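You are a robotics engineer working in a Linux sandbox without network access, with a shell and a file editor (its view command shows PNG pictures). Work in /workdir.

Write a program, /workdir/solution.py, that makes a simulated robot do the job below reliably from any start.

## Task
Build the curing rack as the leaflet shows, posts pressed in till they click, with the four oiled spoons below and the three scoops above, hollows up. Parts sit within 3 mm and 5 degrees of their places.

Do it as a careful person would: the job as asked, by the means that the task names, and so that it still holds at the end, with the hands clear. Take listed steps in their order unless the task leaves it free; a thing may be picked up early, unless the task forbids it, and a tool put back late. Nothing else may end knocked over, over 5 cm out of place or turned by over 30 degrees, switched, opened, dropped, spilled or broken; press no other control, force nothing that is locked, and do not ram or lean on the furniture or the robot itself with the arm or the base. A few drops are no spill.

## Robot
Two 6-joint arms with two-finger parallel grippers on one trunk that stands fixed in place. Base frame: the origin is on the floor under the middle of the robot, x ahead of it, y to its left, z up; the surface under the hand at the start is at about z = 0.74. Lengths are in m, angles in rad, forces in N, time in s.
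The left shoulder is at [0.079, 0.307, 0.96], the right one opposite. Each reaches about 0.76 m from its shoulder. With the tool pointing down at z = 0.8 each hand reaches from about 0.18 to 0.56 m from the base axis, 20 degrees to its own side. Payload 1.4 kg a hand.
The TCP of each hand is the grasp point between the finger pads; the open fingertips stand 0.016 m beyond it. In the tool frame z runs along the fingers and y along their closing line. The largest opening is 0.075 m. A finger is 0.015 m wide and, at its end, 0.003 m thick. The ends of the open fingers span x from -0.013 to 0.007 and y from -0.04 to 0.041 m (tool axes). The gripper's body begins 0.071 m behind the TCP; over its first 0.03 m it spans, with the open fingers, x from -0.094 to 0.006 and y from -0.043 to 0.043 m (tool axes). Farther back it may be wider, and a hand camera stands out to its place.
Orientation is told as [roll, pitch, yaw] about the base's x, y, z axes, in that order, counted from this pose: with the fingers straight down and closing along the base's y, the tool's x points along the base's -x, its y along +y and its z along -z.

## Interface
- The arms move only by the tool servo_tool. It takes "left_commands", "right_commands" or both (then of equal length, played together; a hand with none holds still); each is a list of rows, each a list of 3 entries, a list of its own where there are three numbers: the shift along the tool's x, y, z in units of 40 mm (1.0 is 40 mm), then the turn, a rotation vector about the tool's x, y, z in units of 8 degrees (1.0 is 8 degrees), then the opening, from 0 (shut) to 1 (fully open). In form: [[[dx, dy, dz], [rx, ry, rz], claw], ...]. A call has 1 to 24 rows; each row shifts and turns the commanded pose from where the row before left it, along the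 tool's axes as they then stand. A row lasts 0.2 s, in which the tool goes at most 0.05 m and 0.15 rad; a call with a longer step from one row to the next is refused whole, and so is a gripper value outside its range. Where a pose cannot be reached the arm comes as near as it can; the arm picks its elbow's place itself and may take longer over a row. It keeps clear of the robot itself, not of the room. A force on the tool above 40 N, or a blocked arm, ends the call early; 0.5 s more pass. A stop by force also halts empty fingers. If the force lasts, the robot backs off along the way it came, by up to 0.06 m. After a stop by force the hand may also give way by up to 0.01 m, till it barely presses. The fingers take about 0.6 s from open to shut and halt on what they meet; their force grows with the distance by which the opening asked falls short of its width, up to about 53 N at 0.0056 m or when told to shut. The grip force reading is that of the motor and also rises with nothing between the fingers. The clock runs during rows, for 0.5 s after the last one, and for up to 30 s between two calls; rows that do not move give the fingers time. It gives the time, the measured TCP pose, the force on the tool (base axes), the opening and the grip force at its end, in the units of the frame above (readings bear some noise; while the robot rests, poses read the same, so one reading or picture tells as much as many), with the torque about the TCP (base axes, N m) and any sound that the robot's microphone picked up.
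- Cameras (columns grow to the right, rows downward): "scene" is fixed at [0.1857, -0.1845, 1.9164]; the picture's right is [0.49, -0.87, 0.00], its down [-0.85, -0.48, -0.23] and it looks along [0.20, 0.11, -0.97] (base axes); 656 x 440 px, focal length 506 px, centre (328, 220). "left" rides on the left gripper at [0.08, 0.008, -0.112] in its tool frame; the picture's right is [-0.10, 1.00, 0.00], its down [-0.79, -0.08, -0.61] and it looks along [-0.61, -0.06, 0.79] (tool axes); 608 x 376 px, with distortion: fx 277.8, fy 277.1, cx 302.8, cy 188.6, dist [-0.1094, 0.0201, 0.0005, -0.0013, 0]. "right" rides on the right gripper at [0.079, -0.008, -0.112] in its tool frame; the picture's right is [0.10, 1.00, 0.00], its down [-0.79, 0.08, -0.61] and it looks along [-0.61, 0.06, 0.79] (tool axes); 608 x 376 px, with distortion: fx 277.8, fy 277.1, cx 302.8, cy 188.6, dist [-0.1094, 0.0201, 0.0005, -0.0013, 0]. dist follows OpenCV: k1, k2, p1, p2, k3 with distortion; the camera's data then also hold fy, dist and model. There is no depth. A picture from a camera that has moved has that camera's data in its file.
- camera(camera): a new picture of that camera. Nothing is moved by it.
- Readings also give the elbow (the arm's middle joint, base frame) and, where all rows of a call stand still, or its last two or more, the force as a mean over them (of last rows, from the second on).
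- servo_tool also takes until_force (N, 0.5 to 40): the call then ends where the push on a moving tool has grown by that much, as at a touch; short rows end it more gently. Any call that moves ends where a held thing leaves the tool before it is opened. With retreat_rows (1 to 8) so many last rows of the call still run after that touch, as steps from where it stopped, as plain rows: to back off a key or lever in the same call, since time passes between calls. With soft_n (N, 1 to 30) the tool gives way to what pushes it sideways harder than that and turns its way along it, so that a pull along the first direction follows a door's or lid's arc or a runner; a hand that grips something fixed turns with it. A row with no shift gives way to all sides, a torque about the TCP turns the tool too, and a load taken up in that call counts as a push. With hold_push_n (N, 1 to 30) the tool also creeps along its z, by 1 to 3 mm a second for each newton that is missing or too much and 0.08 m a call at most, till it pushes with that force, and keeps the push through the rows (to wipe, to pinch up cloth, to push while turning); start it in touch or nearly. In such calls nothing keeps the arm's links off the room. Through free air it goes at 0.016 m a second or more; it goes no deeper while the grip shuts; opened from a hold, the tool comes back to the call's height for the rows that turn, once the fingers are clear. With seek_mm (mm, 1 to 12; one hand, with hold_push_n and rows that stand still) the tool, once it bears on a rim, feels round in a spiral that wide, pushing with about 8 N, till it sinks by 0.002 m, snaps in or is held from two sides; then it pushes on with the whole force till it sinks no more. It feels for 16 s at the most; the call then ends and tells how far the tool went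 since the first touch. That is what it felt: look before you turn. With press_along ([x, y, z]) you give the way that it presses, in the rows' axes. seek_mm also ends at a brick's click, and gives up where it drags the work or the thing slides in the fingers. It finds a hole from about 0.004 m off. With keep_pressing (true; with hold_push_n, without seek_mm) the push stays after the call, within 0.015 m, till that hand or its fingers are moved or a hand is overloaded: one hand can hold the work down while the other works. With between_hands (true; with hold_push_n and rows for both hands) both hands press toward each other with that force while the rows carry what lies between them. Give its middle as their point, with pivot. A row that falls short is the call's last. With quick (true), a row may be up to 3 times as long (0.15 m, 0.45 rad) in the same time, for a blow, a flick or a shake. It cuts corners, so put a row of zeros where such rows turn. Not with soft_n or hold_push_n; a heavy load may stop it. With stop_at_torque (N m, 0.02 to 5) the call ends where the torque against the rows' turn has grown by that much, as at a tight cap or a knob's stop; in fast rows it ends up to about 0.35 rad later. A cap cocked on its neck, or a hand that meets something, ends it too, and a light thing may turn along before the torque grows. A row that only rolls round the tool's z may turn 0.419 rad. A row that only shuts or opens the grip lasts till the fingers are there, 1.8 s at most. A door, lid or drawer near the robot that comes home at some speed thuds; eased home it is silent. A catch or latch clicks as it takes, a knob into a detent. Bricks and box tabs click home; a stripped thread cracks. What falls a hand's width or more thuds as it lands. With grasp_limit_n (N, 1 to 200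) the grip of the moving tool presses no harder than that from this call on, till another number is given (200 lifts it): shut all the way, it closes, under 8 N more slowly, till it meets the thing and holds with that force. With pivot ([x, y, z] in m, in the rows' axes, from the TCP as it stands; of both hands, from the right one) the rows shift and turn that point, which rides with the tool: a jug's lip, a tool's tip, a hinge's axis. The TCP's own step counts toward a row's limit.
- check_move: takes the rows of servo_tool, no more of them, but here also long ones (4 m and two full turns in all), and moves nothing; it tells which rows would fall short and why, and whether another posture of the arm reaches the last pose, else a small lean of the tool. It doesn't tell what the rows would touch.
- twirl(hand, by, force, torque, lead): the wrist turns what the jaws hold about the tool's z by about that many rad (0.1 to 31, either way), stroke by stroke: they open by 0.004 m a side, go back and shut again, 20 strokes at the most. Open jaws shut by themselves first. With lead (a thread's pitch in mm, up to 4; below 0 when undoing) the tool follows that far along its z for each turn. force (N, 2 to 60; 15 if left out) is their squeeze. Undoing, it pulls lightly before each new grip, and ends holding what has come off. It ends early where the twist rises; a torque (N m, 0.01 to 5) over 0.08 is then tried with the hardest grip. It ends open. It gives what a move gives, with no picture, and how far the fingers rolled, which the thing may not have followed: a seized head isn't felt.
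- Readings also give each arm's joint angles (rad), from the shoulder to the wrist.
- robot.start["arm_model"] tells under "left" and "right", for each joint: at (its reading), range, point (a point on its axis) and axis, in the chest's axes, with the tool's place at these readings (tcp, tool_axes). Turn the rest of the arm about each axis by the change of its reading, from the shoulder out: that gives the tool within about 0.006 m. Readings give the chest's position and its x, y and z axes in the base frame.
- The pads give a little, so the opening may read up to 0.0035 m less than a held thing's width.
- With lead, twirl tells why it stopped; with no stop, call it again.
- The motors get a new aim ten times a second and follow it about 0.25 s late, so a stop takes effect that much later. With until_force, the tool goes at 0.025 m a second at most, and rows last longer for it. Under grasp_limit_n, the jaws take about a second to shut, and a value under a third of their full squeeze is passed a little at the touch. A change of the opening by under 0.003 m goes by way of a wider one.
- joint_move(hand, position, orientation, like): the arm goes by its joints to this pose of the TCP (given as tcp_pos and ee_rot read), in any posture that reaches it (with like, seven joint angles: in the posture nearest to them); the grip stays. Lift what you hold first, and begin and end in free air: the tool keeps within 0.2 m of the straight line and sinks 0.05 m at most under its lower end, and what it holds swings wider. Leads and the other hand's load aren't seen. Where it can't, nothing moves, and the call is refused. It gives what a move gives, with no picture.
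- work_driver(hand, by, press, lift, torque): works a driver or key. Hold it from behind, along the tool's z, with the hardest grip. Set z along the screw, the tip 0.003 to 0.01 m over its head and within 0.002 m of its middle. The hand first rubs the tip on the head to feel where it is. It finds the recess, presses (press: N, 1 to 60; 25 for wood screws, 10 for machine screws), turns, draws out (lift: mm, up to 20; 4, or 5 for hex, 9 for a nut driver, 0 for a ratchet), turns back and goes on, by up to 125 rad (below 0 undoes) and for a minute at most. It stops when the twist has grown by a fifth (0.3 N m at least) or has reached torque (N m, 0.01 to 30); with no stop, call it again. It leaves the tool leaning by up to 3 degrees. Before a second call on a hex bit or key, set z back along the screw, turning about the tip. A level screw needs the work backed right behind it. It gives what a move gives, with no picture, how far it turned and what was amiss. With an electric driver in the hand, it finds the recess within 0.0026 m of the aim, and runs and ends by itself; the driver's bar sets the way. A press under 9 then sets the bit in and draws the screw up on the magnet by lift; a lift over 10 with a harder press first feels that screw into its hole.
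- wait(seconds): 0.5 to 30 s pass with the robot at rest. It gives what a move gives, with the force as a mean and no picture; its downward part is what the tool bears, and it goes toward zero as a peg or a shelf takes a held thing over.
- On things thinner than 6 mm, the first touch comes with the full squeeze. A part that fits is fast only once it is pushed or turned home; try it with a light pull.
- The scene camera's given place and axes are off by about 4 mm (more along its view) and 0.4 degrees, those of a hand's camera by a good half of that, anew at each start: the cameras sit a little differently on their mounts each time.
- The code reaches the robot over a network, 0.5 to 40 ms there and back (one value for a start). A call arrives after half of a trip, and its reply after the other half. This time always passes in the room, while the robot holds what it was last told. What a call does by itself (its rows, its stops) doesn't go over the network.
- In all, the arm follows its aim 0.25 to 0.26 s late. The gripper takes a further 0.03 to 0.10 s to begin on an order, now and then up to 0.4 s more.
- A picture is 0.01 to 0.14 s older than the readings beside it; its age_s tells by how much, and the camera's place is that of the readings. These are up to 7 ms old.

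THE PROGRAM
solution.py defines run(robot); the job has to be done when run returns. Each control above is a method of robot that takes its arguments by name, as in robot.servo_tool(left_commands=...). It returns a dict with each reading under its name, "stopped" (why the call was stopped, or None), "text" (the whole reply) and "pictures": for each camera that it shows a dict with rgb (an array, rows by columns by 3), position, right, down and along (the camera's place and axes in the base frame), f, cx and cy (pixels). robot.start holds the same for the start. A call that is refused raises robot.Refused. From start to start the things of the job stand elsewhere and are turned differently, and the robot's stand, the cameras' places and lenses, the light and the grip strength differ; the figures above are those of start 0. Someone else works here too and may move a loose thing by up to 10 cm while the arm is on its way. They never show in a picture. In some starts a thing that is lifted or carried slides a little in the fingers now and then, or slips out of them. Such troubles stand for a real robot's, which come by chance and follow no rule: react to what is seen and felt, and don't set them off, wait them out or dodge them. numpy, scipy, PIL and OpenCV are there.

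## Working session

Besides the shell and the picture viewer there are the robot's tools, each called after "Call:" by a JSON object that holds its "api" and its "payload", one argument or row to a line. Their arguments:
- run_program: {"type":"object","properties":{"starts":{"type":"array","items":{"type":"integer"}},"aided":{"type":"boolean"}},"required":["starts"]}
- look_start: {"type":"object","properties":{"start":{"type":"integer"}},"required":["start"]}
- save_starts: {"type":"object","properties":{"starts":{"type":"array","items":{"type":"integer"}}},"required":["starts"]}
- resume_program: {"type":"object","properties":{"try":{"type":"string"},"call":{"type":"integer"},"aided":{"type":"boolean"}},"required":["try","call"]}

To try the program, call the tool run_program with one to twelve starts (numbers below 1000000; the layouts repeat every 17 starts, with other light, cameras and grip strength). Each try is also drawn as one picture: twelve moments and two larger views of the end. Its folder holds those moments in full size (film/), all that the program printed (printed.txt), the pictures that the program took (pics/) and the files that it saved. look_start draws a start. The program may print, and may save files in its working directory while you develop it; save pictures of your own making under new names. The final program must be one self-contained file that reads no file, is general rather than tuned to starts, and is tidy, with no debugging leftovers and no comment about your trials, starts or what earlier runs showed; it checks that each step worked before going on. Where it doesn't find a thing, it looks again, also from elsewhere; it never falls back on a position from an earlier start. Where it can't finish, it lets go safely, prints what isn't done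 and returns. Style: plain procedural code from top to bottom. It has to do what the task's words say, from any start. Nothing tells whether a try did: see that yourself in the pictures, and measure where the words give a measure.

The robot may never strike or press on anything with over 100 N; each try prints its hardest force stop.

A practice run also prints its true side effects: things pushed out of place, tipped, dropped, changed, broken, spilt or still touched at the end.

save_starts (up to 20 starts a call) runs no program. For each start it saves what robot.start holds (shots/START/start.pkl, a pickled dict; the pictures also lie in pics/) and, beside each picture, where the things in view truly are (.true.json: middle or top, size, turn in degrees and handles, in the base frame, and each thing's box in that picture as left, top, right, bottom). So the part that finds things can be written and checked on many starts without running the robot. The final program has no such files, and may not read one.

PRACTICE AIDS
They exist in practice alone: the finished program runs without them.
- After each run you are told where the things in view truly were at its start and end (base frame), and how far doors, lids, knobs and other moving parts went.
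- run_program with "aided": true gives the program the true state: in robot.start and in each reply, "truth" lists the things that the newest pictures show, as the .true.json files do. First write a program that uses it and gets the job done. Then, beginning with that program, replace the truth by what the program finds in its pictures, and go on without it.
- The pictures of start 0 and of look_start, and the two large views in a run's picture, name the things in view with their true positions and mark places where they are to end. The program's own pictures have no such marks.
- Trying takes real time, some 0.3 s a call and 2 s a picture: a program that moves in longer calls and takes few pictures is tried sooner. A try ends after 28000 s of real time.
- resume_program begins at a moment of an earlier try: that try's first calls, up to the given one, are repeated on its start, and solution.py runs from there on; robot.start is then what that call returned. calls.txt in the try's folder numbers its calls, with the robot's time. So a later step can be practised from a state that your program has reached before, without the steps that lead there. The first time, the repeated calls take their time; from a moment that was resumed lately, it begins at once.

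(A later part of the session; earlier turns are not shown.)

```bash
cd /workdir; cat src/60_move.py src/70_watch.py
```

```text
# ---------------------------------------------------------------- moving the arms

STIFFNESS = np.array([360, 360, 360, 10, 10, 10]) * 1000.0
SWEEP = np.array([500, 500, 400, 280, 200, 120])
STILL = [[0.0, 0.0, 0.0], [0.0, 0.0, 0.0]]
SAFE_GAP = 14.0
BEARING_FORCE = 13.0
PARK = {hand: aim(220, 430 * side, 280, 20 * side, 10) for hand, side in SIDE.items()}


def call(state, hand, rows, **options):
    """Sends rows to one arm and takes the readings. Tells whether they ran to their end."""
    tool = state["tools"][hand]
    for i in range(0, len(rows), 24):
        reply = state["robot"].servo_tool(**{hand + "_commands": rows[i:i + 24]}, **options)
        take_readings(state, reply)
        listen(state, reply)
        barred = "out of reach" in reply["text"]
        if reply["stopped"] or barred:
            tool.update(command=read_pose(reply, hand), aim=tool["angles"])
            tool["barred"] += [tool["pose"][:3, 3]] * barred
            return False
    return True


def drive(state, hand, postures, pace, free=True, **options):
    """Moves an arm through postures, at most pace mm a row. Tells whether nothing stopped it.

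    In free air the move is reckoned from where the arm stands, which makes up for its lag;
    in touch with something, from where it was last sent.
    """
    tool = state["tools"][hand]
    path = [tool["angles"] if free else tool["aim"]]
    for posture in postures:
        angles = readings_for(tool, posture)
        path += list(np.linspace(path[-1], angles, int(abs(angles - path[-1]).max() / 0.02) + 2)[1:])
    path = np.array(path)
    poses = joint_frames(tool["base"], path)[-1]
    turns = Rotation.from_matrix((inverse(poses[:-1]) @ poses[1:])[:, :3, :3]).magnitude()
    effort = np.maximum(length(np.diff(poses[:, :3, 3], axis=0)) / pace, turns / min(0.135, pace / 200))
    effort = np.r_[0, np.cumsum(effort + 1e-9)]
    speeds = np.ones(int(effort[-1]) + 3)
    speeds[[1, -2, 0, -1]] = 0.7, 0.7, 0.3, 0.3
    marks = np.r_[0, np.cumsum(speeds)] / speeds.sum() * effort[-1]
    poses = joint_frames(tool["base"], np.stack([np.interp(marks, effort, joint) for joint in path.T], -1))[-1]
    poses[:, :3, :3] = poses[:, :3, :3] @ (poses[0, :3, :3].T @ tool["command"][:3, :3])
    steps = [twist_of(step) for step in inverse(poses[:-1]) @ poses[1:]]
    rows = [[list(s[:3] / 40), list(s[3:] / (8 * DEG)), tool["claw"]] for s in steps]
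    tool.update(command=poses[-1], aim=path[-1])
    return call(state, hand, rows + [STILL + [tool["claw"]]], **options)


def set_claw(state, hand, opening, **options):
    tool = state["tools"][hand]
    tool["claw"] = float(np.clip(opening / 75, 0, 1))
    return call(state, hand, [STILL + [tool["claw"]]] * 2, **options)


def straight(tool, start, end):
    """The postures along a straight line between two tool poses, as far as it is within reach."""
    twist = twist_of(inverse(start) @ end)
    count = int(max(length(twist[:3]) / 7, length(twist[3:]) / 0.04)) + 1
    angles, slack = reach_for(tool, np.array([start @ motion(twist * k / count) for k in range(count + 1)]))
    within = np.logical_and.accumulate(slack >= min(slack[0] - 0.002, 0.02))
    return angles[within]


def working_point(tool):
    """The point in the tool's axes whose place matters most: the foot of its load, if it has one."""
    return tool["held"]["pose"][:3, 3] if tool["held"] else np.zeros(3)


def slide(state, hand, pose, pace=15.0, free=True, **options):
    """Moves the tool along a straight line. Tells whether nothing stopped it."""
    tool = state["tools"][hand]
    start = joint_frames(true_base(tool), true_angles(tool) + (not free) * (tool["aim"] - tool["angles"]))[-1]
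    postures = straight(tool, start, pose)
    return drive(state, hand, postures[min(1, len(postures) - 1):], pace, free, **options)


def nudge(state, hand, offset, spin=(0, 0, 0), pace=5.0):
    """Shifts the working point from where it stands, and turns the tool about it."""
    tool = state["tools"][hand]
    point = tool["pose"] @ shift(*working_point(tool))
    change = shift(*point[:3, 3]) @ motion(np.r_[offset, spin]) @ shift(*-point[:3, 3])
    return slide(state, hand, change @ tool["pose"], pace)


def borne(state, hand):
    """Whether something pushes the tool up harder than the friction of the joints would."""
    return state["reply"][hand + "_wrist_force"][2] > BEARING_FORCE


def lower(state, hand, pose):
    """Goes down to a tool pose in short steps that keep the working point on its line, till something bears it."""
    tool = state["tools"][hand]
    for _ in range(int(miss(tool, pose)[2] / 4) + 3):
        x, y, z = miss(tool, pose)
        if z < 0.8 or not nudge(state, hand, [-x / 2, -y / 2, -min(z, 4)], -0.5 * askew(tool, pose)):
            break
        if borne(state, hand) or askew(tool, pose, 2)[:2].any():
            break


def miss(tool, pose):
    """How far the working point is from where it would be at a tool pose."""
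    return ((tool["pose"] - pose) @ np.r_[working_point(tool), 1])[:3]


def askew(tool, pose, leeway=1.0):
    """How far the tool is turned from a pose, about those of the table's axes where it is too far."""
    turned = twist_of(tool["pose"] @ inverse(pose))[3:]
    long_load = tool["held"] is not None and tool["held"]["kind"] in COMBS
    return turned * (abs(turned) > leeway * DEG * np.array([1.3, 1.3, 0.45 if long_load else 1.3]))


def aligned(tool, pose, within, leeway=1.0):
    return length(miss(tool, pose) * [1, 1, 0.5]) < within * leeway and not askew(tool, pose, leeway).any()


def settle(state, hand, pose, within):
    """Corrects the tool's place in small moves till it is aligned with a pose.

    The joints stick and then jump, so a move makes up for only a share of the miss.
    The share grows along an axis in which the arm doesn't yield.
    """
    tool = state["tools"][hand]
    if length(miss(tool, pose)) > 6 or askew(tool, pose, 2).any():
        slide(state, hand, pose, 5)
    axes, shares, last = turn(2, tool["angles"][0])[:3, :3], np.full(3, 0.5), np.zeros(3)
    for _ in range(10):
        off = miss(tool, pose) @ axes
        shares = np.select([off * last > 0.6 * last ** 2, off * last < 0], [np.minimum(1.5 * shares, 1.3), 0.4], shares)
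        last = off
        if borne(state, hand):
            nudge(state, hand, [0, 0, 3])
            break
        if aligned(tool, pose, within) or not nudge(state, hand, -axes @ (shares * off), -0.8 * askew(tool, pose)):
            break


def swing(start, end):
    return np.linspace(start, end, int(abs(end - start) @ SWEEP / 22) + 2)


def margins(state, tool, postures):
    """The least room that the arm and its load have in each posture."""
    opening = tool["opening"] if tool["held"] else 75 * tool["claw"]
    return np.minimum(*clearance(state, tool, postures, opening, load=tool["held"]))


def ways_out(state, tool, pose):
    """Paths from a tool pose to open space: straight up, then lifting the shoulder."""
    column = straight(tool, pose, shift(z=180) @ pose)
    rooms = margins(state, tool, column)
    fine = np.logical_and.accumulate(rooms >= min(rooms[0] - 3, 6))
    ways = []
    for top in sorted({min(i, fine.sum() - 1) for i in (0, 4, 9, 16, 26)}):
        for lift in (0, 0.15, 0.35, 0.6):
            arc = swing(column[top], column[top] - [0, lift, 0, 0, 0, 0])[1:]
            gaps = margins(state, tool, arc)
            if gaps[-1] >= SAFE_GAP and gaps.min() >= min(rooms[top] - 0.5, SAFE_GAP):
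                ways.append(np.vstack([column[:top + 1], arc]))
    return ways


def plan_route(state, tool, pose):
    """Postures that take the arm and its load to a tool pose with room to spare, or None."""
    def span(*postures):
        return length(np.diff(np.vstack(postures), axis=0) * SWEEP).sum()

    def clear(start, end):
        return margins(state, tool, swing(start, end)).min() >= SAFE_GAP

    outs, ins = ways_out(state, tool, tool["pose"]), [way[::-1] for way in ways_out(state, tool, pose)]
    pairs = sorted(((out, back) for out in outs for back in ins), key=lambda pair: span(*pair))
    for out, back in pairs[:12] + pairs[12::max(1, len(pairs) // 40)]:
        if clear(out[-1], back[0]):
            return np.vstack([out, back])
    for _ in range(150 * bool(pairs)):
        out, back = pairs[state["random"].integers(len(pairs))]
        via = (out[-1] + back[0]) / 2 + state["random"].normal(0, 0.35, 6) - [0, 0.3, 0, 0, 0, 0]
        if reach_for(tool, joint_frames(true_base(tool), via)[-1])[1] > 0.1 and clear(out[-1], via) and clear(via, back[0]):
            return np.vstack([out, via, back])
    return None


def travel(state, hand, pose, opening=None):
    """Takes an arm to a tool pose, after parking the other one. Tells whether it got there."""
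    tool = state["tools"][hand]
    if pose is not PARK[hand] and length(state["tools"][OTHER[hand]]["pose"][:3, 3] - PARK[OTHER[hand]][:3, 3]) > 40:
        travel(state, OTHER[hand], PARK[OTHER[hand]])
    if opening is not None:
        tool["claw"] = min(opening / 75, 1)
    route = plan_route(state, tool, pose)
    if route is None:
        return False
    tight = np.flatnonzero(margins(state, tool, route) >= SAFE_GAP)[-1]
    if drive(state, hand, route[1:tight + 1], 28.0 if tool["held"] else 40.0) and drive(state, hand, route[tight:], 15.0):
        return length(tool["pose"][:3, 3] - pose[:3, 3]) < 12
    if holds(state, hand):
        look(state, hand, [tool["held"]])
    return False


def photograph(state, hand):
    reply = state["robot"].camera(camera=hand)
    listen(state, reply)
    return new_view(state, hand, reply["pictures"][hand])


# ---------------------------------------------------------------- keeping track

DRIFT_SIGMA = np.array([0.1, 0.1, 0.05, 0.03 * DEG, 0.03 * DEG, 0.05 * DEG])
NUDGE_SIGMA = np.array([5, 5, 0.05, 0.02 * DEG, 0.02 * DEG, 4 * DEG])
TUMBLE_SIGMA = np.array([4, 4, 3, 6 * DEG, 6 * DEG, 5 * DEG])
GRIP_SIGMA = np.array([0.7, 0.3, 0.8, 0.7 * DEG, 1 * DEG, 1 * DEG])
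SLIP_SIGMA = np.array([5, 0.3, 5, 1.5 * DEG, 9 * DEG, 1.5 * DEG])
LEAN_SIGMA = np.array([0.1, 0.1, 0.1, 2.5 * DEG, 2.5 * DEG, 0])
SURVEY = {
    "left": [(440, 40, 190, 60, -20), (440, 40, 230, -30, 15), (480, 160, 230, -120, -20),
             (400, 460, 230, -30, 0), (240, 460, 230, -30, -20), (360, 460, 280, 30, 15),
             (440, 400, 280, 60, 15), (400, 340, 280, 120, -20)],
    "right": [(360, 40, 230, -60, -20), (480, -260, 190, 90, -20), (400, -260, 280, 120, -20),
              (280, -380, 280, 30, 15), (280, -320, 230, 0, -10), (480, -320, 280, 0, 15),
              (400, -380, 280, -60, 15), (400, -380, 280, -120, -20)]}
OUTLOOKS = aim(*grid(np.arange(200, 561, 45), np.arange(-560, 561, 70), (130, 190, 250),
                     np.arange(-120, 121, 30), (-20, 0, 20)))


def allow_for_a_move(state, thing, size=1.0):
    """Loosens a thing in the ways in which it can have moved."""
    if in_hand(thing):
        loosen(state, thing, size * SLIP_SIGMA, thing["parent"]["pose"])
    elif thing["kind"] == "post" and thing["parent"]:
        loosen(state, thing, size * LEAN_SIGMA)
    else:
        flat = thing["parent"] is None and thing["kind"] not in CARVED and thing["pose"][2, 2] > 0.999
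        loosen(state, thing, size * (NUDGE_SIGMA if flat else TUMBLE_SIGMA), shift(*middle_of(thing)))


def forget(state, thing):
    state["lost"].append(middle_of(thing) * [1, 1, 0])
    remove_thing(state, thing)


def holds(state, hand):
    """Whether the hand still has its load; if not, the load counts as lost."""
    tool = state["tools"][hand]
    if tool["held"] and tool["opening"] < 4:
        forget(state, tool["held"])
        tool["held"] = None
    return tool["held"] is not None


def measure_moved(state, thing, view):
    """Fits a thing as having moved; a load that fits badly is also tried as swung round.

    Gives the best fit and the pose that it begins from.
    """
    start, tries = thing["pose"], []
    for angle in (0, -12, 12, -25, 25, -40, 40):
        thing["pose"] = turn(1, angle * DEG) @ start
        tries.append((measure(state, thing, view, size_sigma=0.012 * in_hand(thing)), thing["pose"]))
        if not in_hand(thing) or support_of(tries[-1][0]) > (0.7 if angle else 0.55):
            break
    thing["pose"] = start
    return max(tries, key=lambda entry: support_of(entry[0]) * evidence_of(entry[0]))


def support_of(fit):
    return fit["support"] if fit else 0


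def evidence_of(fit):
    """The length of outline, in pixels, that a picture bears out."""
    return fit["support"] * fit["shown"] if fit else 0


def reconsider(state, thing, view):
    """Decides whether a thing has stayed, has moved a little or is gone. Gives how well it fits."""
    carved_load = in_hand(thing) and thing["kind"] in CARVED
    stayed, covariance = measure(state, thing, view, size_sigma=0.04 * carved_load), state["covariance"].copy()
    allow_for_a_move(state, thing)
    moved, start = measure_moved(state, thing, view)
    if support_of(moved) > max(0.55, support_of(stayed) + 0.13) and evidence_of(moved) > max(40, evidence_of(stayed)):
        thing["pose"] = start
        accept(state, moved)
        ground(state, thing)
    else:
        state["covariance"] = covariance
        if support_of(stayed) > 0.45:
            accept(state, stayed)
    support = max(support_of(stayed), support_of(moved))
    if thing is state["board"]:
        return support if stayed and stayed["shown"] > 200 else None
    like, unlike = presence(state, thing, view)
    if unlike > max(15, like) and support < 0.55 and not in_hand(thing) and not thing["fast"]:
        forget(state, thing)
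    return support


def look(state, hand, focus=()):
    """Takes a picture and brings the estimate in line with it.

    A thing that fits badly, or is in focus, is also tried as having moved.
    """
    tool, board, view = state["tools"][hand], state["board"], photograph(state, hand)
    camera = world_pose(tool["camera"])
    shown = []
    for thing, pose in stage(state, view):
        if thing["slot"] is not None and thing["kind"] != "leaflet":
            points = apply(inverse(camera) @ pose, SHAPES[thing["kind"]]["points"])
            size = (in_picture(view, project(view, points), 3) / length(points) * (length(points) < 520)).sum()
            if size > 0.05:
                shown.append((-size, len(shown), thing))
    for finger in tool["fingers"] * (tool["opening"] > 55):
        fit = measure(state, finger, view)
        if support_of(fit) > 0.45:
            accept(state, fit)
    doubtful, rack_stands = [], False
    for _, _, thing in sorted(shown):
        loosen(state, thing, DRIFT_SIGMA * (0.3 if thing["fast"] or in_hand(thing) else 1))
        fit = None if is_among(thing, focus) or in_hand(thing) else measure(state, thing, view)
        if support_of(fit) > 0.6 and fit["surprise"] < 20:
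            accept(state, fit)
            rack_stands |= is_among(board, (thing, thing["parent"])) and fit["shown"] > 100
        elif is_among(thing, focus) or in_hand(thing):
            doubtful.append(thing)
        elif fit and fit["shown"] > 60 and (thing["kind"] == "post" or not thing["fast"]):
            doubtful.append(thing)
    board["adrift"] &= not rack_stands
    for thing in sorted(doubtful, key=lambda t: t["parent"] is not None):
        if is_among(thing, state["things"]) and not (thing["parent"] is board and board["adrift"]):
            support = reconsider(state, thing, view)
            if thing is board and support is not None:
                board["adrift"] = support < 0.4 and not rack_stands
    return view


def look_at(state, point, count, distance=260.0, focus=()):
    """Pictures of a point from several sides, by whichever hand sees it best."""
    options = []
    for hand, tool in state["tools"].items():
        eyes = OUTLOOKS @ tool["mount"]
        x, y, z = apply(inverse(eyes), point[None])[:, 0].T
        x, y, sight = x / np.maximum(z, 1), y / np.maximum(z, 1), point - eyes[:, :3, 3]
        costs = (x / 0.5) ** 2 + ((y + 0.25) / 0.2) ** 2 + ((length(sight) - distance) / 70) ** 2
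        costs += 8 * (1 + unit(sight)[:, 2]) + 2 * (length(tool["pose"][:3, 3] - PARK[hand][:3, 3]) < 40)
        costs += 0.5 * strain(tool, OUTLOOKS, 0)[1] + length(OUTLOOKS[:, :3, 3] - tool["pose"][:3, 3]) / 300
        costs += state["random"].uniform(0, 1, len(costs))
        best = np.argsort(costs)[:200]
        best = best[costs[best] < np.inf]
        best = best[margins(state, tool, reach_for(tool, OUTLOOKS[best])[0]) >= SAFE_GAP] if len(best) else best
        options += [[costs[i], hand, OUTLOOKS[i], unit(sight[i])] for i in best]
    views = []
    for _ in range(min(count + 3, len(options))):
        _, hand, pose, sight = min(options, key=lambda option: option[0])
        for option in options:
            option[0] += 8 * np.exp(-(length(option[3] - sight) / 0.4) ** 2) + 2 * (option[1] != hand)
        if travel(state, hand, pose, None if state["tools"][hand]["held"] else 75):
            views.append(look(state, hand, focus))
        if len(views) == count:
            break
    return views


def survey(state):
    """Pictures of the whole table, taken from high above it."""
    views = []
    for hand, places in SURVEY.items():
        tool = state["tools"][hand]
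        for pose in [aim(*place) for place in places]:
            if "field" in state:
                if travel(state, hand, pose, None if tool["held"] else 75):
                    views.append(look(state, hand))
            else:
                drive(state, hand, [reach_for(tool, pose)[0]], 45)
                views.append(photograph(state, hand))
        if "field" not in state:
            drive(state, hand, [reach_for(tool, PARK[hand])[0]], 45)
    return views


def identify(state, views):
    """Finds a board that was moved, and the missing things, in some views."""
    if state["board"]["adrift"] and find_board(state, views, 2):
        state["board"]["adrift"] = False
    if missing(state) and views:
        find_parts(state, views, True)
    take_readings(state, state["reply"])


def look_for(state, kind):
    """Looks for lost things where they were last, and all over the table if one of a kind stays missing."""
    views = []
    spots = state["lost"] + [middle_of(state["board"])] * int(state["board"]["adrift"])
    for i, spot in enumerate(spots):
        if all(length(spot - earlier) > 80 for earlier in spots[:i]):
            views += look_at(state, spot, 3, 330)
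    state["lost"] = []
    identify(state, views)
    if (state["board"]["adrift"] or kind in missing(state)) and state["surveys"] < 4:
        state["surveys"] += 1
        identify(state, views + survey(state))
```

```bash
cd /workdir; cat src/80_handle.py src/90_run.py
```

```text
# ---------------------------------------------------------------- handling parts

HOVER = 4.0
COMB_SWING_SIGMA = np.array([0.5, 0, 1, 0, 4 * DEG, 0])
MOST_LEAN = 2.2


def way_up(pose):
    """The steepest way in which open fingers at a tool pose draw off what lies between them."""
    return unit([0, 0, 1] - pose[2, 1] * pose[:3, 1] - abs(pose[2, 1]) * pose[:3, 2])


def rise(state, hand, least):
    """Goes up out of a contact by at least so much, and on till the hand and its load are clear."""
    tool = state["tools"][hand]
    if not tool["held"] and abs(tool["pose"][2, 1]) > 0.15:
        slide(state, hand, shift(*25 * way_up(tool["pose"])) @ tool["pose"], 8, False)
    start = tool["pose"]
    column = straight(tool, start, shift(z=130) @ start)
    heights = joint_frames(true_base(tool), column)[-1][:, 2, 3] - start[2, 3]
    clear = (heights >= least) & (margins(state, tool, column) > 9)
    height = heights[clear.argmax()] if clear.any() else min(heights[-1], least + 60)
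    slide(state, hand, shift(z=3) @ start, 8, False)
    slide(state, hand, shift(z=height) @ start, 12, False)


def grasp(state, choice):
    """Shuts a hand on a thing. Gives the poses that it may have in the tool; none if it was missed."""
    hand, thing = choice["hand"], choice["thing"]
    tool, kind, planned = state["tools"][hand], thing["kind"], world_pose(thing) @ choice["grip"]

    def over(height):
        return shift(*height * way_up(planned)) @ world_pose(thing) @ choice["grip"]

    def still_there():
        look(state, hand, [thing])
        change = twist_of(inverse(planned) @ over(0))
        return is_among(thing, state["things"]) and length(change / np.repeat([6, 12 * DEG], 3)) < 1

    top = apply(world_pose(thing), SHAPES[kind]["corners"])[:, 2].max()
    height = min(top + 30 - planned[2, 3], 60)
    if not travel(state, hand, over(height), choice["opening"]):
        thing["missed"].append(planned)
        return []
    if not still_there():
        return []
    slide(state, hand, over(height - 5))
    if slide(state, hand, over(0), until_force=24) and still_there() and length(miss(tool, over(0))) < 8:
        settle(state, hand, over(0), 1.5)
        set_claw(state, hand, 0)
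        if choice["widths"][0] < tool["opening"] < choice["widths"][1]:
            found = inverse(tool["pose"]) @ world_pose(thing)
            poses = [squared(found, choice, share) for share in np.linspace(1, 0, 1 + int(choice["skew"] / 12))]
            set_pose(state, thing, tool["pose"] @ poses[0], tool, GRIP_SIGMA, tool["pose"])
            if kind in CARVED:
                loosen(state, thing, np.array([0.5, 0.5, 1.5, 6 * DEG, 2 * DEG, 2 * DEG]))
            if choice["skew"]:
                loosen(state, thing, 2.5 * GRIP_SIGMA, tool["pose"])
            tool["held"] = thing
            return poses + [pose @ shift(z=POST_LENGTH) @ turn(0, np.pi) for pose in poses if thing["tumbled"]]
        set_claw(state, hand, choice["opening"])
        allow_for_a_move(state, thing)
    thing["missed"].append(planned)
    rise(state, hand, height)
    return []


def pick(state, choice):
    """Picks a thing up and looks how it sits in the hand. Tells whether the hand holds it."""
    hand, thing = choice["hand"], choice["thing"]
    poses = grasp(state, choice)
    if poses:
        thing["fast"] = False
        rise(state, hand, 30)
    if not holds(state, hand):
        return False
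    if len(poses) > 1:
        view, fits = photograph(state, hand), []
        for pose in poses:
            thing["pose"] = pose
            fits.append(measure(state, thing, view, size_sigma=0.012))
        thing["pose"] = poses[np.argmax([support_of(fit) ** 2 * evidence_of(fit) for fit in fits])]
    look(state, hand, [thing])
    return True


def let_go(state, hand, goal):
    """Opens the hand on a thing that is down at a goal, rises and looks how it sits."""
    tool = state["tools"][hand]
    thing, pose = tool["held"], goal_pose(goal)
    sigma = np.array([1.2, 1.2, 1.2, 2 * DEG, 2 * DEG, 2 * DEG])
    if not goal["threaded"]:
        pose = shift(*(world_pose(thing) - pose)[:2, 3]) @ pose
        sigma[[2, 4]] = 0.4, 0.5 * DEG
    elif thing["kind"] == "post":
        pose = shift(z=POST_TRAVEL * (not thing["fast"])) @ pose
        sigma *= [0.25, 0.25, 0.35, 0.6, 0.6, 0] if thing["fast"] else 1
    elif thing["fast"]:
        sigma *= [0.7, 0.7, 0.35, 0.25, 0.25, 0.25]
    else:
        pose = world_pose(thing)
    set_claw(state, hand, tool["opening"] + 10)
    tool["held"] = None
    set_pose(state, thing, pose, goal["parent"], sigma)
    if goal["parent"]:
        loosen(state, state["board"], NUDGE_SIGMA / 4)
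    for post in posts_through(state, goal):
        allow_for_a_move(state, post, 0.3)
    rise(state, hand, 35)
    if goal.get("leant"):
        forget(state, thing)
    look(state, hand, [thing, state["board"]])


def lean(post):
    """How far the top of a post on the board stands off the vertical through its hole, in the board's axes."""
    spots = np.array(POST_SPOTS)
    return (post["pose"] @ [0, 0, POST_LENGTH, 1])[:2] - spots[length(spots - post["pose"][:2, 3]).argmin()]


def posts_through(state, goal):
    """The posts onto which a part is threaded at a goal."""
    if not goal["threaded"] or goal["kind"] == "post":
        return []
    holes = apply(goal["pose"], np.array(SHAPES[goal["kind"]]["holes"])[:, :3])
    return [post for post in things_of(state, "post")
            if post["parent"] is goal["parent"] and length(holes[:, :2] - post["pose"][:2, 3]).min() < 10]


def over_posts(state, goal):
    """A goal moved sideways till the part's holes are over the tops of its posts, which may lean."""
    posts = posts_through(state, goal)
    if not posts:
        return goal
    leans, middle = np.array([lean(post) for post in posts]), goal["pose"][:3, 3]
    arms = np.array([post["pose"][0, 3] - middle[0] for post in posts])
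    yaw = arms @ leans[:, 1] / (arms @ arms) if len(posts) > 1 else 0
    return dict(goal, pose=shift(*leans.mean(0)) @ shift(*middle) @ turn(2, yaw) @ shift(*-middle) @ goal["pose"])


def leaning(posts):
    """Those of the posts that lean too far for a part to be threaded on."""
    return [post for post in posts if length(lean(post)) > MOST_LEAN * (1 + 0.25 * post["failures"])]


def carry_pose(tool, goal, height):
    """The tool pose that has the load so high over a goal."""
    return shift(z=height) @ goal_pose(goal) @ inverse(tool["held"]["pose"])


def height_over(thing, goal):
    """How high a thing is over a goal; for a comb, at its higher end."""
    ends = np.array([[-122, 0, 0], [122, 0, 0]]) * (thing["kind"] in COMBS)
    return apply(world_pose(thing) - goal_pose(goal), ends)[:, 2].max()


def line_up(state, hand, goal, height):
    """Looks and corrects till the load hangs at a height over a goal. Tells whether it does."""
    tool = state["tools"][hand]
    within = {"spacer": 1.2, "spoon": 0.9}.get(goal["kind"], 0.7) if goal["parent"] else 3.0
    for attempt in range(5):
        if not holds(state, hand):
            return False
        look(state, hand, [tool["held"], state["board"]])
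        pose = carry_pose(tool, over_posts(state, goal), height)
        if state["board"]["adrift"] or reach_for(tool, pose)[1] < 0.02 or length(miss(tool, pose)[:2]) > 25:
            return False
        if aligned(tool, pose, within, 1.1 + 0.3 * attempt):
            return True
        settle(state, hand, pose, within)
    return False


def feel(state, hand, goal):
    """How high the load is over a goal while it may be bearing on something, which bends the arm."""
    tool = state["tools"][hand]
    unsettle(state, tool, size=4)
    if tool["held"]["kind"] in COMBS:
        loosen(state, tool["held"], COMB_SWING_SIGMA, tool["pose"])
    look(state, hand, [tool["held"], state["board"]])
    unsettle(state, tool)
    return height_over(tool["held"], goal)


def engage(state, hand, goal):
    """Gets a post into its hole, or a comb or spacer onto the posts. Tells whether it is in."""
    tool = state["tools"][hand]
    thing, entry = tool["held"], goal["entry"]
    stages = {"post": [(8, 2.5)], "spacer": [(11, 5)]}.get(goal["kind"], [(10, 4.5), (22, 12)])
    for attempt in range(5 if thing["kind"] == "post" else 2):
        aimed = dict(goal, pose=shift(*state["random"].normal(0, 1.2 * (attempt > 1), 2)) @ goal["pose"])
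        allow_for_a_move(state, thing, 0.15)
        if not line_up(state, hand, aimed, entry + HOVER):
            return False
        aimed, snaps = over_posts(state, aimed), state["snaps"]
        for depth, enough in stages:
            lower(state, hand, carry_pose(tool, aimed, entry - depth))
            if not holds(state, hand):
                return False
            if state["snaps"] == snaps and not is_in(state, hand, aimed, enough):
                break
        else:
            return True
        if thing["kind"] == "post":
            allow_for_a_move(state, thing, 0.3)
            touch(state, thing, world_pose(thing)[:3, 3], BOARD_TOP)
            look(state, hand)
        slide(state, hand, carry_pose(tool, aimed, max(height_over(thing, goal), entry)), 5, False)
        slide(state, hand, carry_pose(tool, aimed, entry + 12), 8, False)
        for post in posts_through(state, goal):
            allow_for_a_move(state, post, 0.5)
    return False


def is_in(state, hand, goal, depth):
    """Whether the load has gone so deep into its hole or onto its posts, and not down beside them."""
    tool = state["tools"][hand]
    height = feel(state, hand, goal)
    return -4 < height < goal["entry"] - depth and length(miss(tool, carry_pose(tool, goal, 0))[:2]) < 4.5


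def press(state, hand, goal):
    """Pushes the post in the hand home with growing force, keeping it upright, till it clicks."""
    tool, snaps = state["tools"][hand], state["snaps"]
    for forces in ((7, 11, 15, 19, 23), (14, 21, 27, 33)):
        pose = carry_pose(tool, goal, POST_TRAVEL - 1)
        angles = reach_for(tool, pose)[0]
        give = levers(joint_frames(true_base(tool), angles), goal_pose(goal)[:3, 3])[:, 2] / STIFFNESS
        for force in forces:
            pushed = drive(state, hand, [angles - force * give], 10, False)
            if not pushed or state["snaps"] > snaps or length(miss(tool, pose)[:2]) > 4.5:
                break
        if not holds(state, hand):
            break
        drive(state, hand, [reach_for(tool, carry_pose(tool, goal, 0))[0]], 10, False)
        if state["snaps"] > snaps or not is_in(state, hand, goal, 2.5):
            break


def stand_upright(state, hand, goal):
    """Turns the post in the hand about its foot, which is fast in its hole, till it stands upright."""
    post = state["tools"][hand]["held"]
    allow_for_a_move(state, post, 0.2)
    look(state, hand, [post, state["board"]])
    pinch = [0, 0, inverse(post["pose"])[2, 3], 1]
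    for _ in range(4):
        off = ((world_pose(post) - goal_pose(goal)) @ pinch)[:3]
        if length(off[:2]) < 0.6 or not nudge(state, hand, [0, 0, 0], 0.8 * np.cross(off, [0, 0, 1]) / pinch[2]):
            break


def straighten(state, post):
    """Grips a post that leans in its hole, stands it upright and looks at it from two sides."""
    goal = min(job_steps(state["board"])[0], key=lambda goal: misplacement(post, goal)[0])
    _, choice = easiest_pick(state, post)
    post["failures"] += 1
    if choice and grasp(state, choice):
        stand_upright(state, choice["hand"], goal)
        if holds(state, choice["hand"]):
            let_go(state, choice["hand"], goal)
    look_at(state, middle_of(post), 2, 200, [post])


def plug(state, hand, goal):
    """Sets the post in the hand into a hole and, if the goal says so, presses it home. Tells whether it is in."""
    tool, snaps = state["tools"][hand], state["snaps"]
    if not engage(state, hand, goal):
        return False
    slide(state, hand, carry_pose(tool, goal, POST_TRAVEL), 8, False)
    if holds(state, hand) and goal["press"] and state["snaps"] == snaps:
        press(state, hand, goal)
    if not holds(state, hand):
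        return False
    if state["snaps"] == snaps:
        return is_in(state, hand, goal, 2.5)
    tool["held"]["fast"] = True
    stand_upright(state, hand, goal)
    return holds(state, hand)


def thread(state, hand, goal):
    """Slides the comb or spacer in the hand down the posts. Tells whether it is on them."""
    tool = state["tools"][hand]
    if not engage(state, hand, goal):
        return False
    for _ in range(3):
        slide(state, hand, carry_pose(tool, goal, 0), 8, False, until_force=24)
        if not holds(state, hand):
            return False
        height = feel(state, hand, goal)
        if height < 8:
            tool["held"]["fast"] = True
            break
        slide(state, hand, carry_pose(tool, goal, height), 5, False)
    return holds(state, hand)


def lay(state, hand, goal):
    """Lowers the thing in the hand onto the table, the board or its notches. Tells whether it is down."""
    tool = state["tools"][hand]
    bedded = goal["parent"] and goal["kind"] in CARVED
    if not line_up(state, hand, goal, goal["entry"] + HOVER):
        return False
    for _ in range(3):
        if bedded:
            lower(state, hand, carry_pose(tool, goal, 3.5))
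            if not line_up(state, hand, goal, 3.5):
                return False
        lower(state, hand, carry_pose(tool, goal, 0))
        if not bedded or not holds(state, hand) or length(miss(tool, carry_pose(tool, goal, 0))[:2]) < 1.2:
            break
    return holds(state, hand) and feel(state, hand, goal) < 9


def put(state, hand, goal):
    """Sets the thing in the hand down at a goal and lets go. Tells whether it did."""
    tool = state["tools"][hand]
    thing = tool["held"]
    if not travel(state, hand, carry_pose(tool, goal, goal["entry"] + 14)) or not holds(state, hand):
        return False
    if not (lay if not goal["threaded"] else plug if thing["kind"] == "post" else thread)(state, hand, goal):
        if tool["held"] and height_over(thing, goal) < goal["entry"] + 2:
            rise(state, hand, 20)
        return False
    let_go(state, hand, goal)
    return True


def deliver(state, hand, goal):
    """Takes the thing in the hand to its goal, or to a stopover if this grip won't do."""
    tool = state["tools"][hand]
    thing, reluctance = tool["held"], 0
    for _ in range(6):
        if state["board"]["adrift"]:
            look_for(state, None)
        if not holds(state, hand):
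            return
        grip, place = inverse(thing["pose"])[None], goal
        costs = put_costs(state, hand, thing, goal, grip, 4)[0]
        if costs.min() + reluctance > REGRIP_COST + 8:
            cost, _, _, spot = plan_stopover(state, thing, goal, [(hand, grip, np.zeros(1))])
            if cost + REGRIP_COST < costs.min() + reluctance:
                place, costs = spot, put_costs(state, hand, thing, spot, grip, 4)[0]
        if costs.min() == np.inf:
            break
        costs += state["random"].uniform(0, min(reluctance, 4), len(costs))
        if put(state, hand, dict(place, pose=place["pose"] @ GRIPS[thing["kind"]]["spins"][costs.argmin()])):
            return
        posts = posts_through(state, place)
        for post in posts:
            look_at(state, middle_of(post), 2, 200, [post])
        reluctance += 40 if leaning(posts) else 12
    set_aside(state, hand)


def set_aside(state, hand):
    """Puts the load down on any free spot of the table."""
    tool = state["tools"][hand]
    for _ in range(3):
        if not holds(state, hand):
            return
        thing = tool["held"]
        cost, spot = plan_set_down(state, hand, thing, inverse(thing["pose"]), tool["opening"])
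        if cost < np.inf:
            put(state, hand, spot)
    if holds(state, hand):
        slide(state, hand, shift(z=-lowest_point(thing["kind"], world_pose(thing))[2]) @ tool["pose"], until_force=18)
        set_claw(state, hand, tool["opening"] + 15)
        forget(state, thing)
        tool["held"] = None
        rise(state, hand, 60)


# ---------------------------------------------------------------- the job

def misplacement(thing, goal):
    """How far a thing is from sitting at a goal: the distance of its middle, and the angle in degrees."""
    shape, offsets = SHAPES[goal["kind"]], inverse(goal_pose(goal) @ GRIPS[goal["kind"]]["spins"]) @ world_pose(thing)
    angles = Rotation.from_matrix(offsets[:, :3, :3]).magnitude()
    offset, middle = offsets[angles.argmin()], (shape["low"] + shape["high"]) / 2
    angle = np.arccos(min(offset[2, 2], 1)) if goal["kind"] in ("post", "spacer") else angles.min()
    return length(apply(offset, middle[None])[0] - middle), angle / DEG


def is_done(state, goal):
    """Whether a part sits at a goal. Parts on the posts cannot be off by a little, so they get more leeway."""
    thing = occupant(state, goal, 15)
    if thing is None or goal["kind"] == "post":
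        return bool(thing and thing["fast"])
    distance, angle = misplacement(thing, goal)
    limits = np.array([4.5, 9] if goal["threaded"] else [2.1, 4.2]) * (1 + 0.15 * thing["failures"])
    return distance < limits[0] and angle < limits[1]


def do_step(state, goals):
    """Puts the parts of one step of the leaflet in place and checks them. Tells whether they all sit well."""
    kind = goals[0]["kind"]
    for _ in range(3 * len(goals) + 6):
        if state["lost"] or state["board"]["adrift"] or kind in missing(state):
            look_for(state, kind)
        if all(is_done(state, goal) for goal in goals):
            parts = [occupant(state, goal, 15) for goal in goals]
            look_at(state, np.mean([middle_of(part) for part in parts], 0), 1 + (kind in CARVED + ("post",)), focus=parts)
        waiting = [goal for goal in goals if not is_done(state, goal)]
        if not waiting:
            for part in parts:
                part["fast"] = True
            return True
        waiting.sort(key=lambda goal: kind == "post" or occupant(state, goal, 15) is None)
        for post in leaning(posts_through(state, waiting[0])):
            straighten(state, post)
        settled = [occupant(state, goal, 15) for goal in goals if is_done(state, goal)]
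        things = [thing for thing in things_of(state, kind) if not is_among(thing, settled)]
        if occupant(state, waiting[0], 15):
            things = [occupant(state, waiting[0], 15)]
            things[0]["failures"] += 1
        choice = plan_fetch(state, things, waiting) if things else None
        if choice is None:
            for thing in things[:2]:
                look_at(state, middle_of(thing), 2, 200, [thing])
        elif pick(state, choice):
            deliver(state, choice["hand"], waiting[0])
        else:
            choice["thing"]["failures"] += 1
    return False


def clear_the_way(state, steps):
    """Moves the parts that will be hard to get at once the rack stands before them."""
    for index in range(1, len(steps)):
        kind = steps[index][0]["kind"]
        for _ in range(5):
            if state["lost"] or kind in missing(state):
                look_for(state, kind)
            later = dict(state, things=state["things"] + sum(steps[:index], []))
            picks = [easiest_pick(state, thing) for thing in things_of(state, kind)]
            urgent = [choice for cost, choice in picks if choice and easiest_pick(later, choice["thing"])[0] > cost + 15]
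            if not urgent:
                break
            if pick(state, urgent[0]):
                set_aside(state, urgent[0]["hand"])


def run(robot):
    state = new_state(robot)
    steps = job_steps(state["board"])
    for hand, tool in state["tools"].items():
        drive(state, hand, [reach_for(tool, PARK[hand])[0]], 45)
    views = survey(state)
    if not take_stock(state, views):
        views = survey(state)
        if not take_stock(state, views):
            print("Nothing is done: the board was not found.")
            return
    if missing(state):
        find_parts(state, views, True)
    map_obstacles(state, views)
    take_readings(state, state["reply"])
    clear_the_way(state, steps)
    for goals in steps:
        if not do_step(state, goals):
            break
    for hand in SIDE:
        travel(state, hand, PARK[hand])
    undone = [goal["kind"] for goals in steps for goal in goals if not is_done(state, goal)]
    print("Not in place: " + ", ".join(undone) + "." if undone else "The rack is built.")
```

```bash
cd /workdir; cat src/30_estimate.py; cat dev/hook.py
```

```text
# ---------------------------------------------------------------- the estimate
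#
# A thing is a dict with its kind, its pose on its parent (None, the board, a tool, ...) and its
# slot in the covariance. A tool has 18 numbers there: errors of its joints' zeros, errors that
# depend on the posture, and the error of its base.

ZERO_SIGMA = np.full(6, 1.3 * DEG)
WOBBLE_SIGMA = np.array([0.07, 0.1, 0.1, 0.15, 0.15, 0.15]) * DEG
WOBBLE_RANGE = np.array([0.03, 0.5, 0.5, 0.5, 0.3, 0.3])
BASE_SIGMA = np.array([1.5, 1.5, 2.5, 0.6 * DEG, 0.6 * DEG, 0.01 * DEG])
MOUNT_SIGMA = np.array([2.5, 2.5, 2.5, 0.3 * DEG, 0.3 * DEG, 0.3 * DEG])
FLAT_SIGMA = np.array([6, 6, 0.15, 0.1 * DEG, 0.1 * DEG, 4 * DEG])


def new_slot(state, sigma):
    start = len(state["covariance"])
    state["covariance"] = np.pad(state["covariance"], (0, len(sigma)))
    slot = slice(start, start + len(sigma))
    state["covariance"][slot, slot] = np.diag(np.square(sigma))
    return slot


def add_thing(state, kind, pose, sigma, parent=None):
    thing = dict(kind=kind, pose=pose, parent=parent, slot=new_slot(state, sigma),
                 failures=0, missed=[], fast=False, tumbled=kind == "post" and parent is None)
    state["things"].append(thing)
    return thing


def remove_thing(state, thing):
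    state["things"] = [t for t in state["things"] if t is not thing and t["parent"] is not thing]


def is_among(thing, things):
    return any(thing is other for other in things)


def things_of(state, *kinds):
    return [t for t in state["things"] if t["kind"] in kinds]


def in_hand(thing):
    return "hand" in (thing["parent"] or {})


def world_pose(thing):
    return thing["pose"] if thing["parent"] is None else world_pose(thing["parent"]) @ thing["pose"]


def middle_of(thing):
    shape = SHAPES[thing["kind"]]
    return apply(world_pose(thing), (shape["low"] + shape["high"])[None] / 2)[0]


def set_pose(state, thing, pose, parent, sigma, axes=None):
    """Forgets what was known of a thing. Sigma is along its own axes or those of the pose axes."""
    thing["pose"] = pose if parent is None else inverse(world_pose(parent)) @ pose
    thing["parent"] = parent
    spread = np.diag(sigma) if axes is None else adjoint(inverse(pose) @ axes) * sigma
    slot, covariance = thing["slot"], state["covariance"]
    covariance[slot, :] = covariance[:, slot] = 0
    covariance[slot, slot] = spread @ spread.T


def loosen(state, thing, sigma, axes=None):
    """Allows for a thing having moved by about sigma."""
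    spread = np.diag(sigma) if axes is None else adjoint(inverse(world_pose(thing)) @ axes) * sigma
    state["covariance"][thing["slot"], thing["slot"]] += spread @ spread.T


def pose_tool(tool):
    """Sets a tool's true pose, and how it depends on the arm's errors, from the joint readings."""
    base = true_base(tool)
    frames = joint_frames(base, true_angles(tool))
    tool["pose"] = frames[-1]
    back = inverse(frames[-1])
    joints = np.array([adjoint(back @ f)[:, 3 + axis] for f, axis in zip(frames, JOINT_AXES)]).T
    tool["jacobian"] = np.hstack([joints, joints, adjoint(back @ base)])


def true_base(tool):
    return tool["base"] @ motion(tool["errors"][12:])


def true_angles(tool):
    return tool["angles"] + tool["droop"] + tool["errors"][:6] + tool["errors"][6:12]


def readings_for(tool, angles):
    """The joint readings at which the arm truly stands in a posture."""
    return angles - droop(angles) - tool["errors"][:6] - tool["errors"][6:12]


def unsettle(state, tool, kept=np.zeros(6), size=1.0):
    """Lets what is known of the errors that depend on an arm's posture and load fade."""
    wobble = slice(tool["slot"].start + 6, tool["slot"].start + 12)
    covariance = state["covariance"]
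    covariance[wobble, :] *= kept[:, None]
    covariance[:, wobble] *= kept
    covariance[wobble, wobble] += np.diag((size * WOBBLE_SIGMA) ** 2 * (1 - kept ** 2))
    tool["errors"][6:12] *= kept
    pose_tool(tool)


def set_posture(state, hand, angles, opening):
    tool = state["tools"][hand]
    kept = np.exp(-length(angles - tool["angles"]) / WOBBLE_RANGE)
    tool.update(angles=angles, droop=droop(angles), opening=opening)
    for finger, side in zip(tool["fingers"], (1, -1)):
        finger["pose"] = shift(0, side * opening / 2, 0)
    unsettle(state, tool, kept)


def jacobian(state, thing, frame):
    """How the numbers of the estimate move a thing, as a motion in the axes of frame."""
    result = np.zeros((6, len(state["covariance"])))
    back = inverse(frame)
    while thing is not None:
        if thing["slot"] is not None:
            result[:, thing["slot"]] = adjoint(back @ world_pose(thing)) @ thing.get("jacobian", np.eye(6))
        thing = thing["parent"]
    return result


def fuse(state, rows, information, gradient):
    """Kalman update with a measurement of the motion rows @ numbers."""
    spread = state["covariance"] @ rows.T
    gain = spread @ np.linalg.inv(np.eye(6) + information @ rows @ spread)
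    change = gain @ gradient
    covariance = state["covariance"] - gain @ information @ spread.T
    state["covariance"] = (covariance + covariance.T) / 2
    for tool in state["tools"].values():
        tool["errors"] += change[tool["slot"]]
        pose_tool(tool)
    for thing in state["things"] + [tool["camera"] for tool in state["tools"].values()]:
        if thing["slot"] is not None:
            thing["pose"] = thing["pose"] @ motion(change[thing["slot"]])


def read_pose(reply, hand):
    pose = shift(*np.array(reply[hand + "_tcp_pos"]) * 1000 - [0, 0, TABLE_HEIGHT])
    pose[:3, :3] = Rotation.from_euler("xyz", reply[hand + "_ee_rot"]).as_matrix()
    return pose @ turn(1, np.pi)


def read_camera(picture):
    pose = shift(*np.array(picture["position"]) * 1000 - [0, 0, TABLE_HEIGHT])
    u, _, v = np.linalg.svd(np.array([picture["right"], picture["down"], picture["along"]]).T)
    pose[:3, :3] = u @ v
    return pose


def listen(state, reply):
    state["snaps"] += any(sound in str(reply.get("heard")) for sound in ("snap", "click"))


def take_readings(state, reply):
    state["reply"] = reply
    for hand, tool in state["tools"].items():
        angles, _ = joint_angles(tool["base"], read_pose(reply, hand))
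        set_posture(state, hand, angles, 1000 * reply[hand + "_gripper_width"])


def new_state(robot):
    start = robot.start
    state = dict(robot=robot, covariance=np.zeros((0, 0)), things=[], lost=[], tools={}, snaps=0, surveys=0,
                 random=np.random.default_rng(0))
    chest = np.array(start["chest position"]) * 1000 - [0, 0, TABLE_HEIGHT]
    for hand, side in SIDE.items():
        mount = inverse(read_pose(start, hand)) @ read_camera(start["pictures"][hand])
        tool = dict(hand=hand, parent=None, base=shift(*chest + [60, 300 * side, 0]), mount=mount,
                    slot=new_slot(state, np.r_[ZERO_SIGMA, WOBBLE_SIGMA, BASE_SIGMA]),
                    errors=np.zeros(18), angles=np.zeros(6), command=read_pose(start, hand),
                    claw=1.0, held=None, tints=[], barred=[])
        tool["camera"] = dict(parent=tool, pose=mount, slot=new_slot(state, MOUNT_SIGMA))
        parts = [dict(kind=kind, parent=tool, pose=np.eye(4), slot=None)
                 for kind in ("finger+", "finger-", "palm")]
        tool["fingers"] = parts[:2]
        state["things"] += parts
        state["tools"][hand] = tool
    state["board"] = add_thing(state, "board", shift(z=-100), np.zeros(6))
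    state["board"]["adrift"] = False
    take_readings(state, start)
    return state




# ---- development only
import pickle as _pk, time as _tm, sys as _sys, os as _os, traceback as _tb
np.set_printoptions(precision=1, suppress=True, linewidth=200)
_CAP = 2300
_N = dict(calls=0, looks=0, f=None, t=0)
def _say(*a): print(f"[{_N['calls']} {_N['t']:.0f}s]", *a, file=_N['f'], flush=True)
class _Rec:
    def __init__(s, r):
        s.r = r; s.start = r.start; s.Refused = r.Refused; s.f = open('log.pkl', 'wb'); s.put('start', {}, r.start)
    def put(s, name, kw, rep):
        rep = dict(rep); rep.pop('text', None) if name == 'camera' else None
        rep['pictures'] = {c: dict(p, rgb=cv2.imencode('.png', p['rgb'], [cv2.IMWRITE_PNG_COMPRESSION, 1])[1]) for c, p in rep.get('pictures', {}).items()}
        _pk.dump((name, kw, rep), s.f); s.f.flush()
    def __getattr__(s, name):
        def f(**kw):
            rep = getattr(s.r, name)(**kw); s.put(name, kw, rep); _N['calls'] += 1; _N['t'] = rep.get('time', _N['t'])
            if _N['t'] > _CAP: raise TimeoutError('cap')
            if rep.get('stopped'): _say('   STOPPED', rep['stopped'])
            if rep.get('heard'): _say('   HEARD', rep['heard'])
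            for l in rep.get('text', '').split('\n'):
                if 'out of reach' in l.lower(): _say('   TEXT', l[:200])
            return rep
        return f
def _dump(state, fn, *more):
    _pk.dump((dict(state, robot=None, reply={k: v for k, v in state['reply'].items() if k != 'pictures'}, **({} if fn.startswith('ck') else dict(field=None, table=None, heights=None))),) + more, open(fn, 'wb'))
def _tw(P): t = twist_of(P); return np.r_[t[:3], t[3:] / DEG]
def _wrap(name):
    def deco(g):
        f = globals()[name]; globals()[name] = lambda *a, **k: g(f, *a, **k)
    return deco
@_wrap('look')
def _(f, state, hand, focus=()):
    before = [(t, t['pose']) for t in focus]; tp = state['tools'][hand]['pose']; _N['looks'] += 1
    _dump(state, f"lk/{_N['calls'] + 1}.pkl", hand, list(focus))
    v = f(state, hand, focus)
    _say('  look', hand, 'tool', _tw(inverse(tp) @ state['tools'][hand]['pose']), *[f"{t['kind']} {_tw(inverse(p) @ t['pose'])}" for t, p in before])
    im = cv2.resize(v['rgb'].clip(0, 255).astype('u1')[:, :, ::-1], None, fx=1.5, fy=1.5, interpolation=cv2.INTER_CUBIC)
    sc = stage(state, v); cam = world_pose(state['tools'][hand]['camera'])
    for i in range(len(sc)):
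        e = outline(sc, i, v, cam, 120)
        if e is not None:
            pl, w = edge_peaks(v, e, 3)
            for p, k in zip(e['pixels'], (w * np.exp(-.5 * (pl / .8) ** 2)).max(1)):
                cv2.circle(im, tuple(int(x) for x in np.round(((p + .5) * 1.5 - .5) * 8)), 6, (255, 80, 0) if k > .4 else (0, 0, 255), -1, cv2.LINE_AA, 3)
    cv2.imwrite(f"lk/{_N['calls']}.jpg", im)
    return v
@_wrap('forget')
def _(f, state, thing): _say('  FORGET', thing['kind'], world_pose(thing)[:3, 3]); return f(state, thing)
@_wrap('settle')
def _(f, state, hand, pose, *a):
    T = state['tools'][hand]; m0 = miss(T, pose); c0 = _N['calls']; _N['quiet'] = 1; f(state, hand, pose, *a); _N['quiet'] = 0
    _say('    settle', m0, '->', miss(T, pose), twist_of(T['pose'] @ inverse(pose))[3:] / DEG, 'n', _N['calls'] - c0, f"e{T['angles'][2]:.2f}")
@_wrap('lower')
def _(f, state, hand, pose):
    T = state['tools'][hand]; m0 = miss(T, pose); _N['quiet'] = 1; r = f(state, hand, pose); _N['quiet'] = 0
    _say('    lower', m0, '->', miss(T, pose), twist_of(T['pose'] @ inverse(pose))[3:] / DEG, 'F', np.array(state['reply'][hand + '_wrist_force'])); return r
@_wrap('slide')
def _(f, state, hand, pose, *a, **k):
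    r = f(state, hand, pose, *a, **k); T = state['tools'][hand]
    if _N.get('quiet'): return r
    _say('    slide', pose[:3, 3], 'err', T['pose'][:3, 3] - pose[:3, 3], _tw(inverse(pose) @ T['pose'])[3:], 'F', np.array(state['reply'][hand + '_wrist_force'])); return r
@_wrap('travel')
def _(f, state, hand, pose, *a):
    r = f(state, hand, pose, *a); _say('  travel', hand, pose[:3, 3], r, 'err', state['tools'][hand]['pose'][:3, 3] - pose[:3, 3]); return r
@_wrap('set_claw')
def _(f, state, hand, opening, **k):
    r = f(state, hand, opening, **k); _say('    claw', round(opening, 1), '->', round(state['tools'][hand]['opening'], 1)); return r
@_wrap('plan_fetch')
def _(f, state, things, goals):
    _dump(state, f"ck{_N['calls']}.pkl"); r = f(state, things, goals)
    if r is None: _say('PLAN NONE', goals[0]['kind'])
    else:
        P = world_pose(r['thing']) @ r['grip']
        _say('PLAN', goals[0]['kind'], goals[0]['pose'][:3, 3], r['hand'], 'at', P[:3, 3], f"tilt {np.arccos(-P[2, 2]) / DEG:.0f} pinch {r['pinch']} w {r['widths'][1]:.1f} cost {r['cost']:.1f} skew {r['skew']:.0f} roll {np.arcsin(P[2, 1]) / DEG:.0f}")
    return r
@_wrap('press')
def _(f, state, hand, goal):
    d = globals()['drive']; T = state['tools'][hand]; p0 = goal_pose(goal)
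    def dd(*a, **k):
        r = d(*a, **k); _say('    press', _tw(inverse(p0) @ world_pose(T['held'])), 'F', np.array(state['reply'][hand + '_wrist_force'])); return r
    globals()['drive'] = dd
    try: return f(state, hand, goal)
    finally: globals()['drive'] = d
@_wrap('feel')
def _(f, state, hand, goal):
    r = f(state, hand, goal); _say(f'   feel {r:.1f} of {goal["entry"]}', _tw(inverse(goal_pose(goal)) @ world_pose(state['tools'][hand]['held']))); return r
@_wrap('put')
def _(f, state, hand, goal):
    t = state['tools'][hand]['held']; r = f(state, hand, goal)
    _say(' put', r, goal['kind'], 'board' if goal['parent'] else 'table', goal['pose'][:3, 3], 'off', np.array(misplacement(t, goal)), 'fast' * t['fast']); return r
@_wrap('do_step')
def _(f, state, goals):
    r = f(state, goals); _say('STEP', goals[0]['kind'], r, *[np.array(misplacement(occupant(state, g, 15), g)) for g in goals if occupant(state, g, 15)]); return r
@_wrap('identify')
def _(f, state, views):
    m = missing(state); f(state, views); _say('IDENTIFY', len(views), m, '->', missing(state))
@_wrap('map_obstacles')
def _(f, state, views):
    f(state, views); _say('SURVEY missing', missing(state))
for _n in ('pick', 'straighten', 'clear_the_way', 'engage', 'line_up', 'set_aside', 'thread', 'lay', 'plug'):
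    @_wrap(_n)
    def _(f, *a, _n=_n):
        r = f(*a); _say(' ' + _n, r); return r
@_wrap('stand_upright')
def _(f, state, hand, goal):
    t = state['tools'][hand]['held']; a = _tw(inverse(goal_pose(goal)) @ world_pose(t)); f(state, hand, goal); _say('   upright', a, '->', _tw(inverse(goal_pose(goal)) @ world_pose(t)))
@_wrap('leaning')
def _(f, posts):
    r = f(posts)
    if posts: _say('  leans', *[lean(p) for p in posts], len(r))
    return r
_run = run
def run(robot):
    cv2.setNumThreads(1); _os.makedirs('lk', exist_ok=True); _N['f'] = open('trace.txt', 'w')
    try: _run(_Rec(robot))
    except Exception: _say(_tb.format_exc()); print(_tb.format_exc()[-150:])
    print('cpu', round(_tm.process_time()), 'calls', _N['calls'], 'looks', _N['looks'])
```

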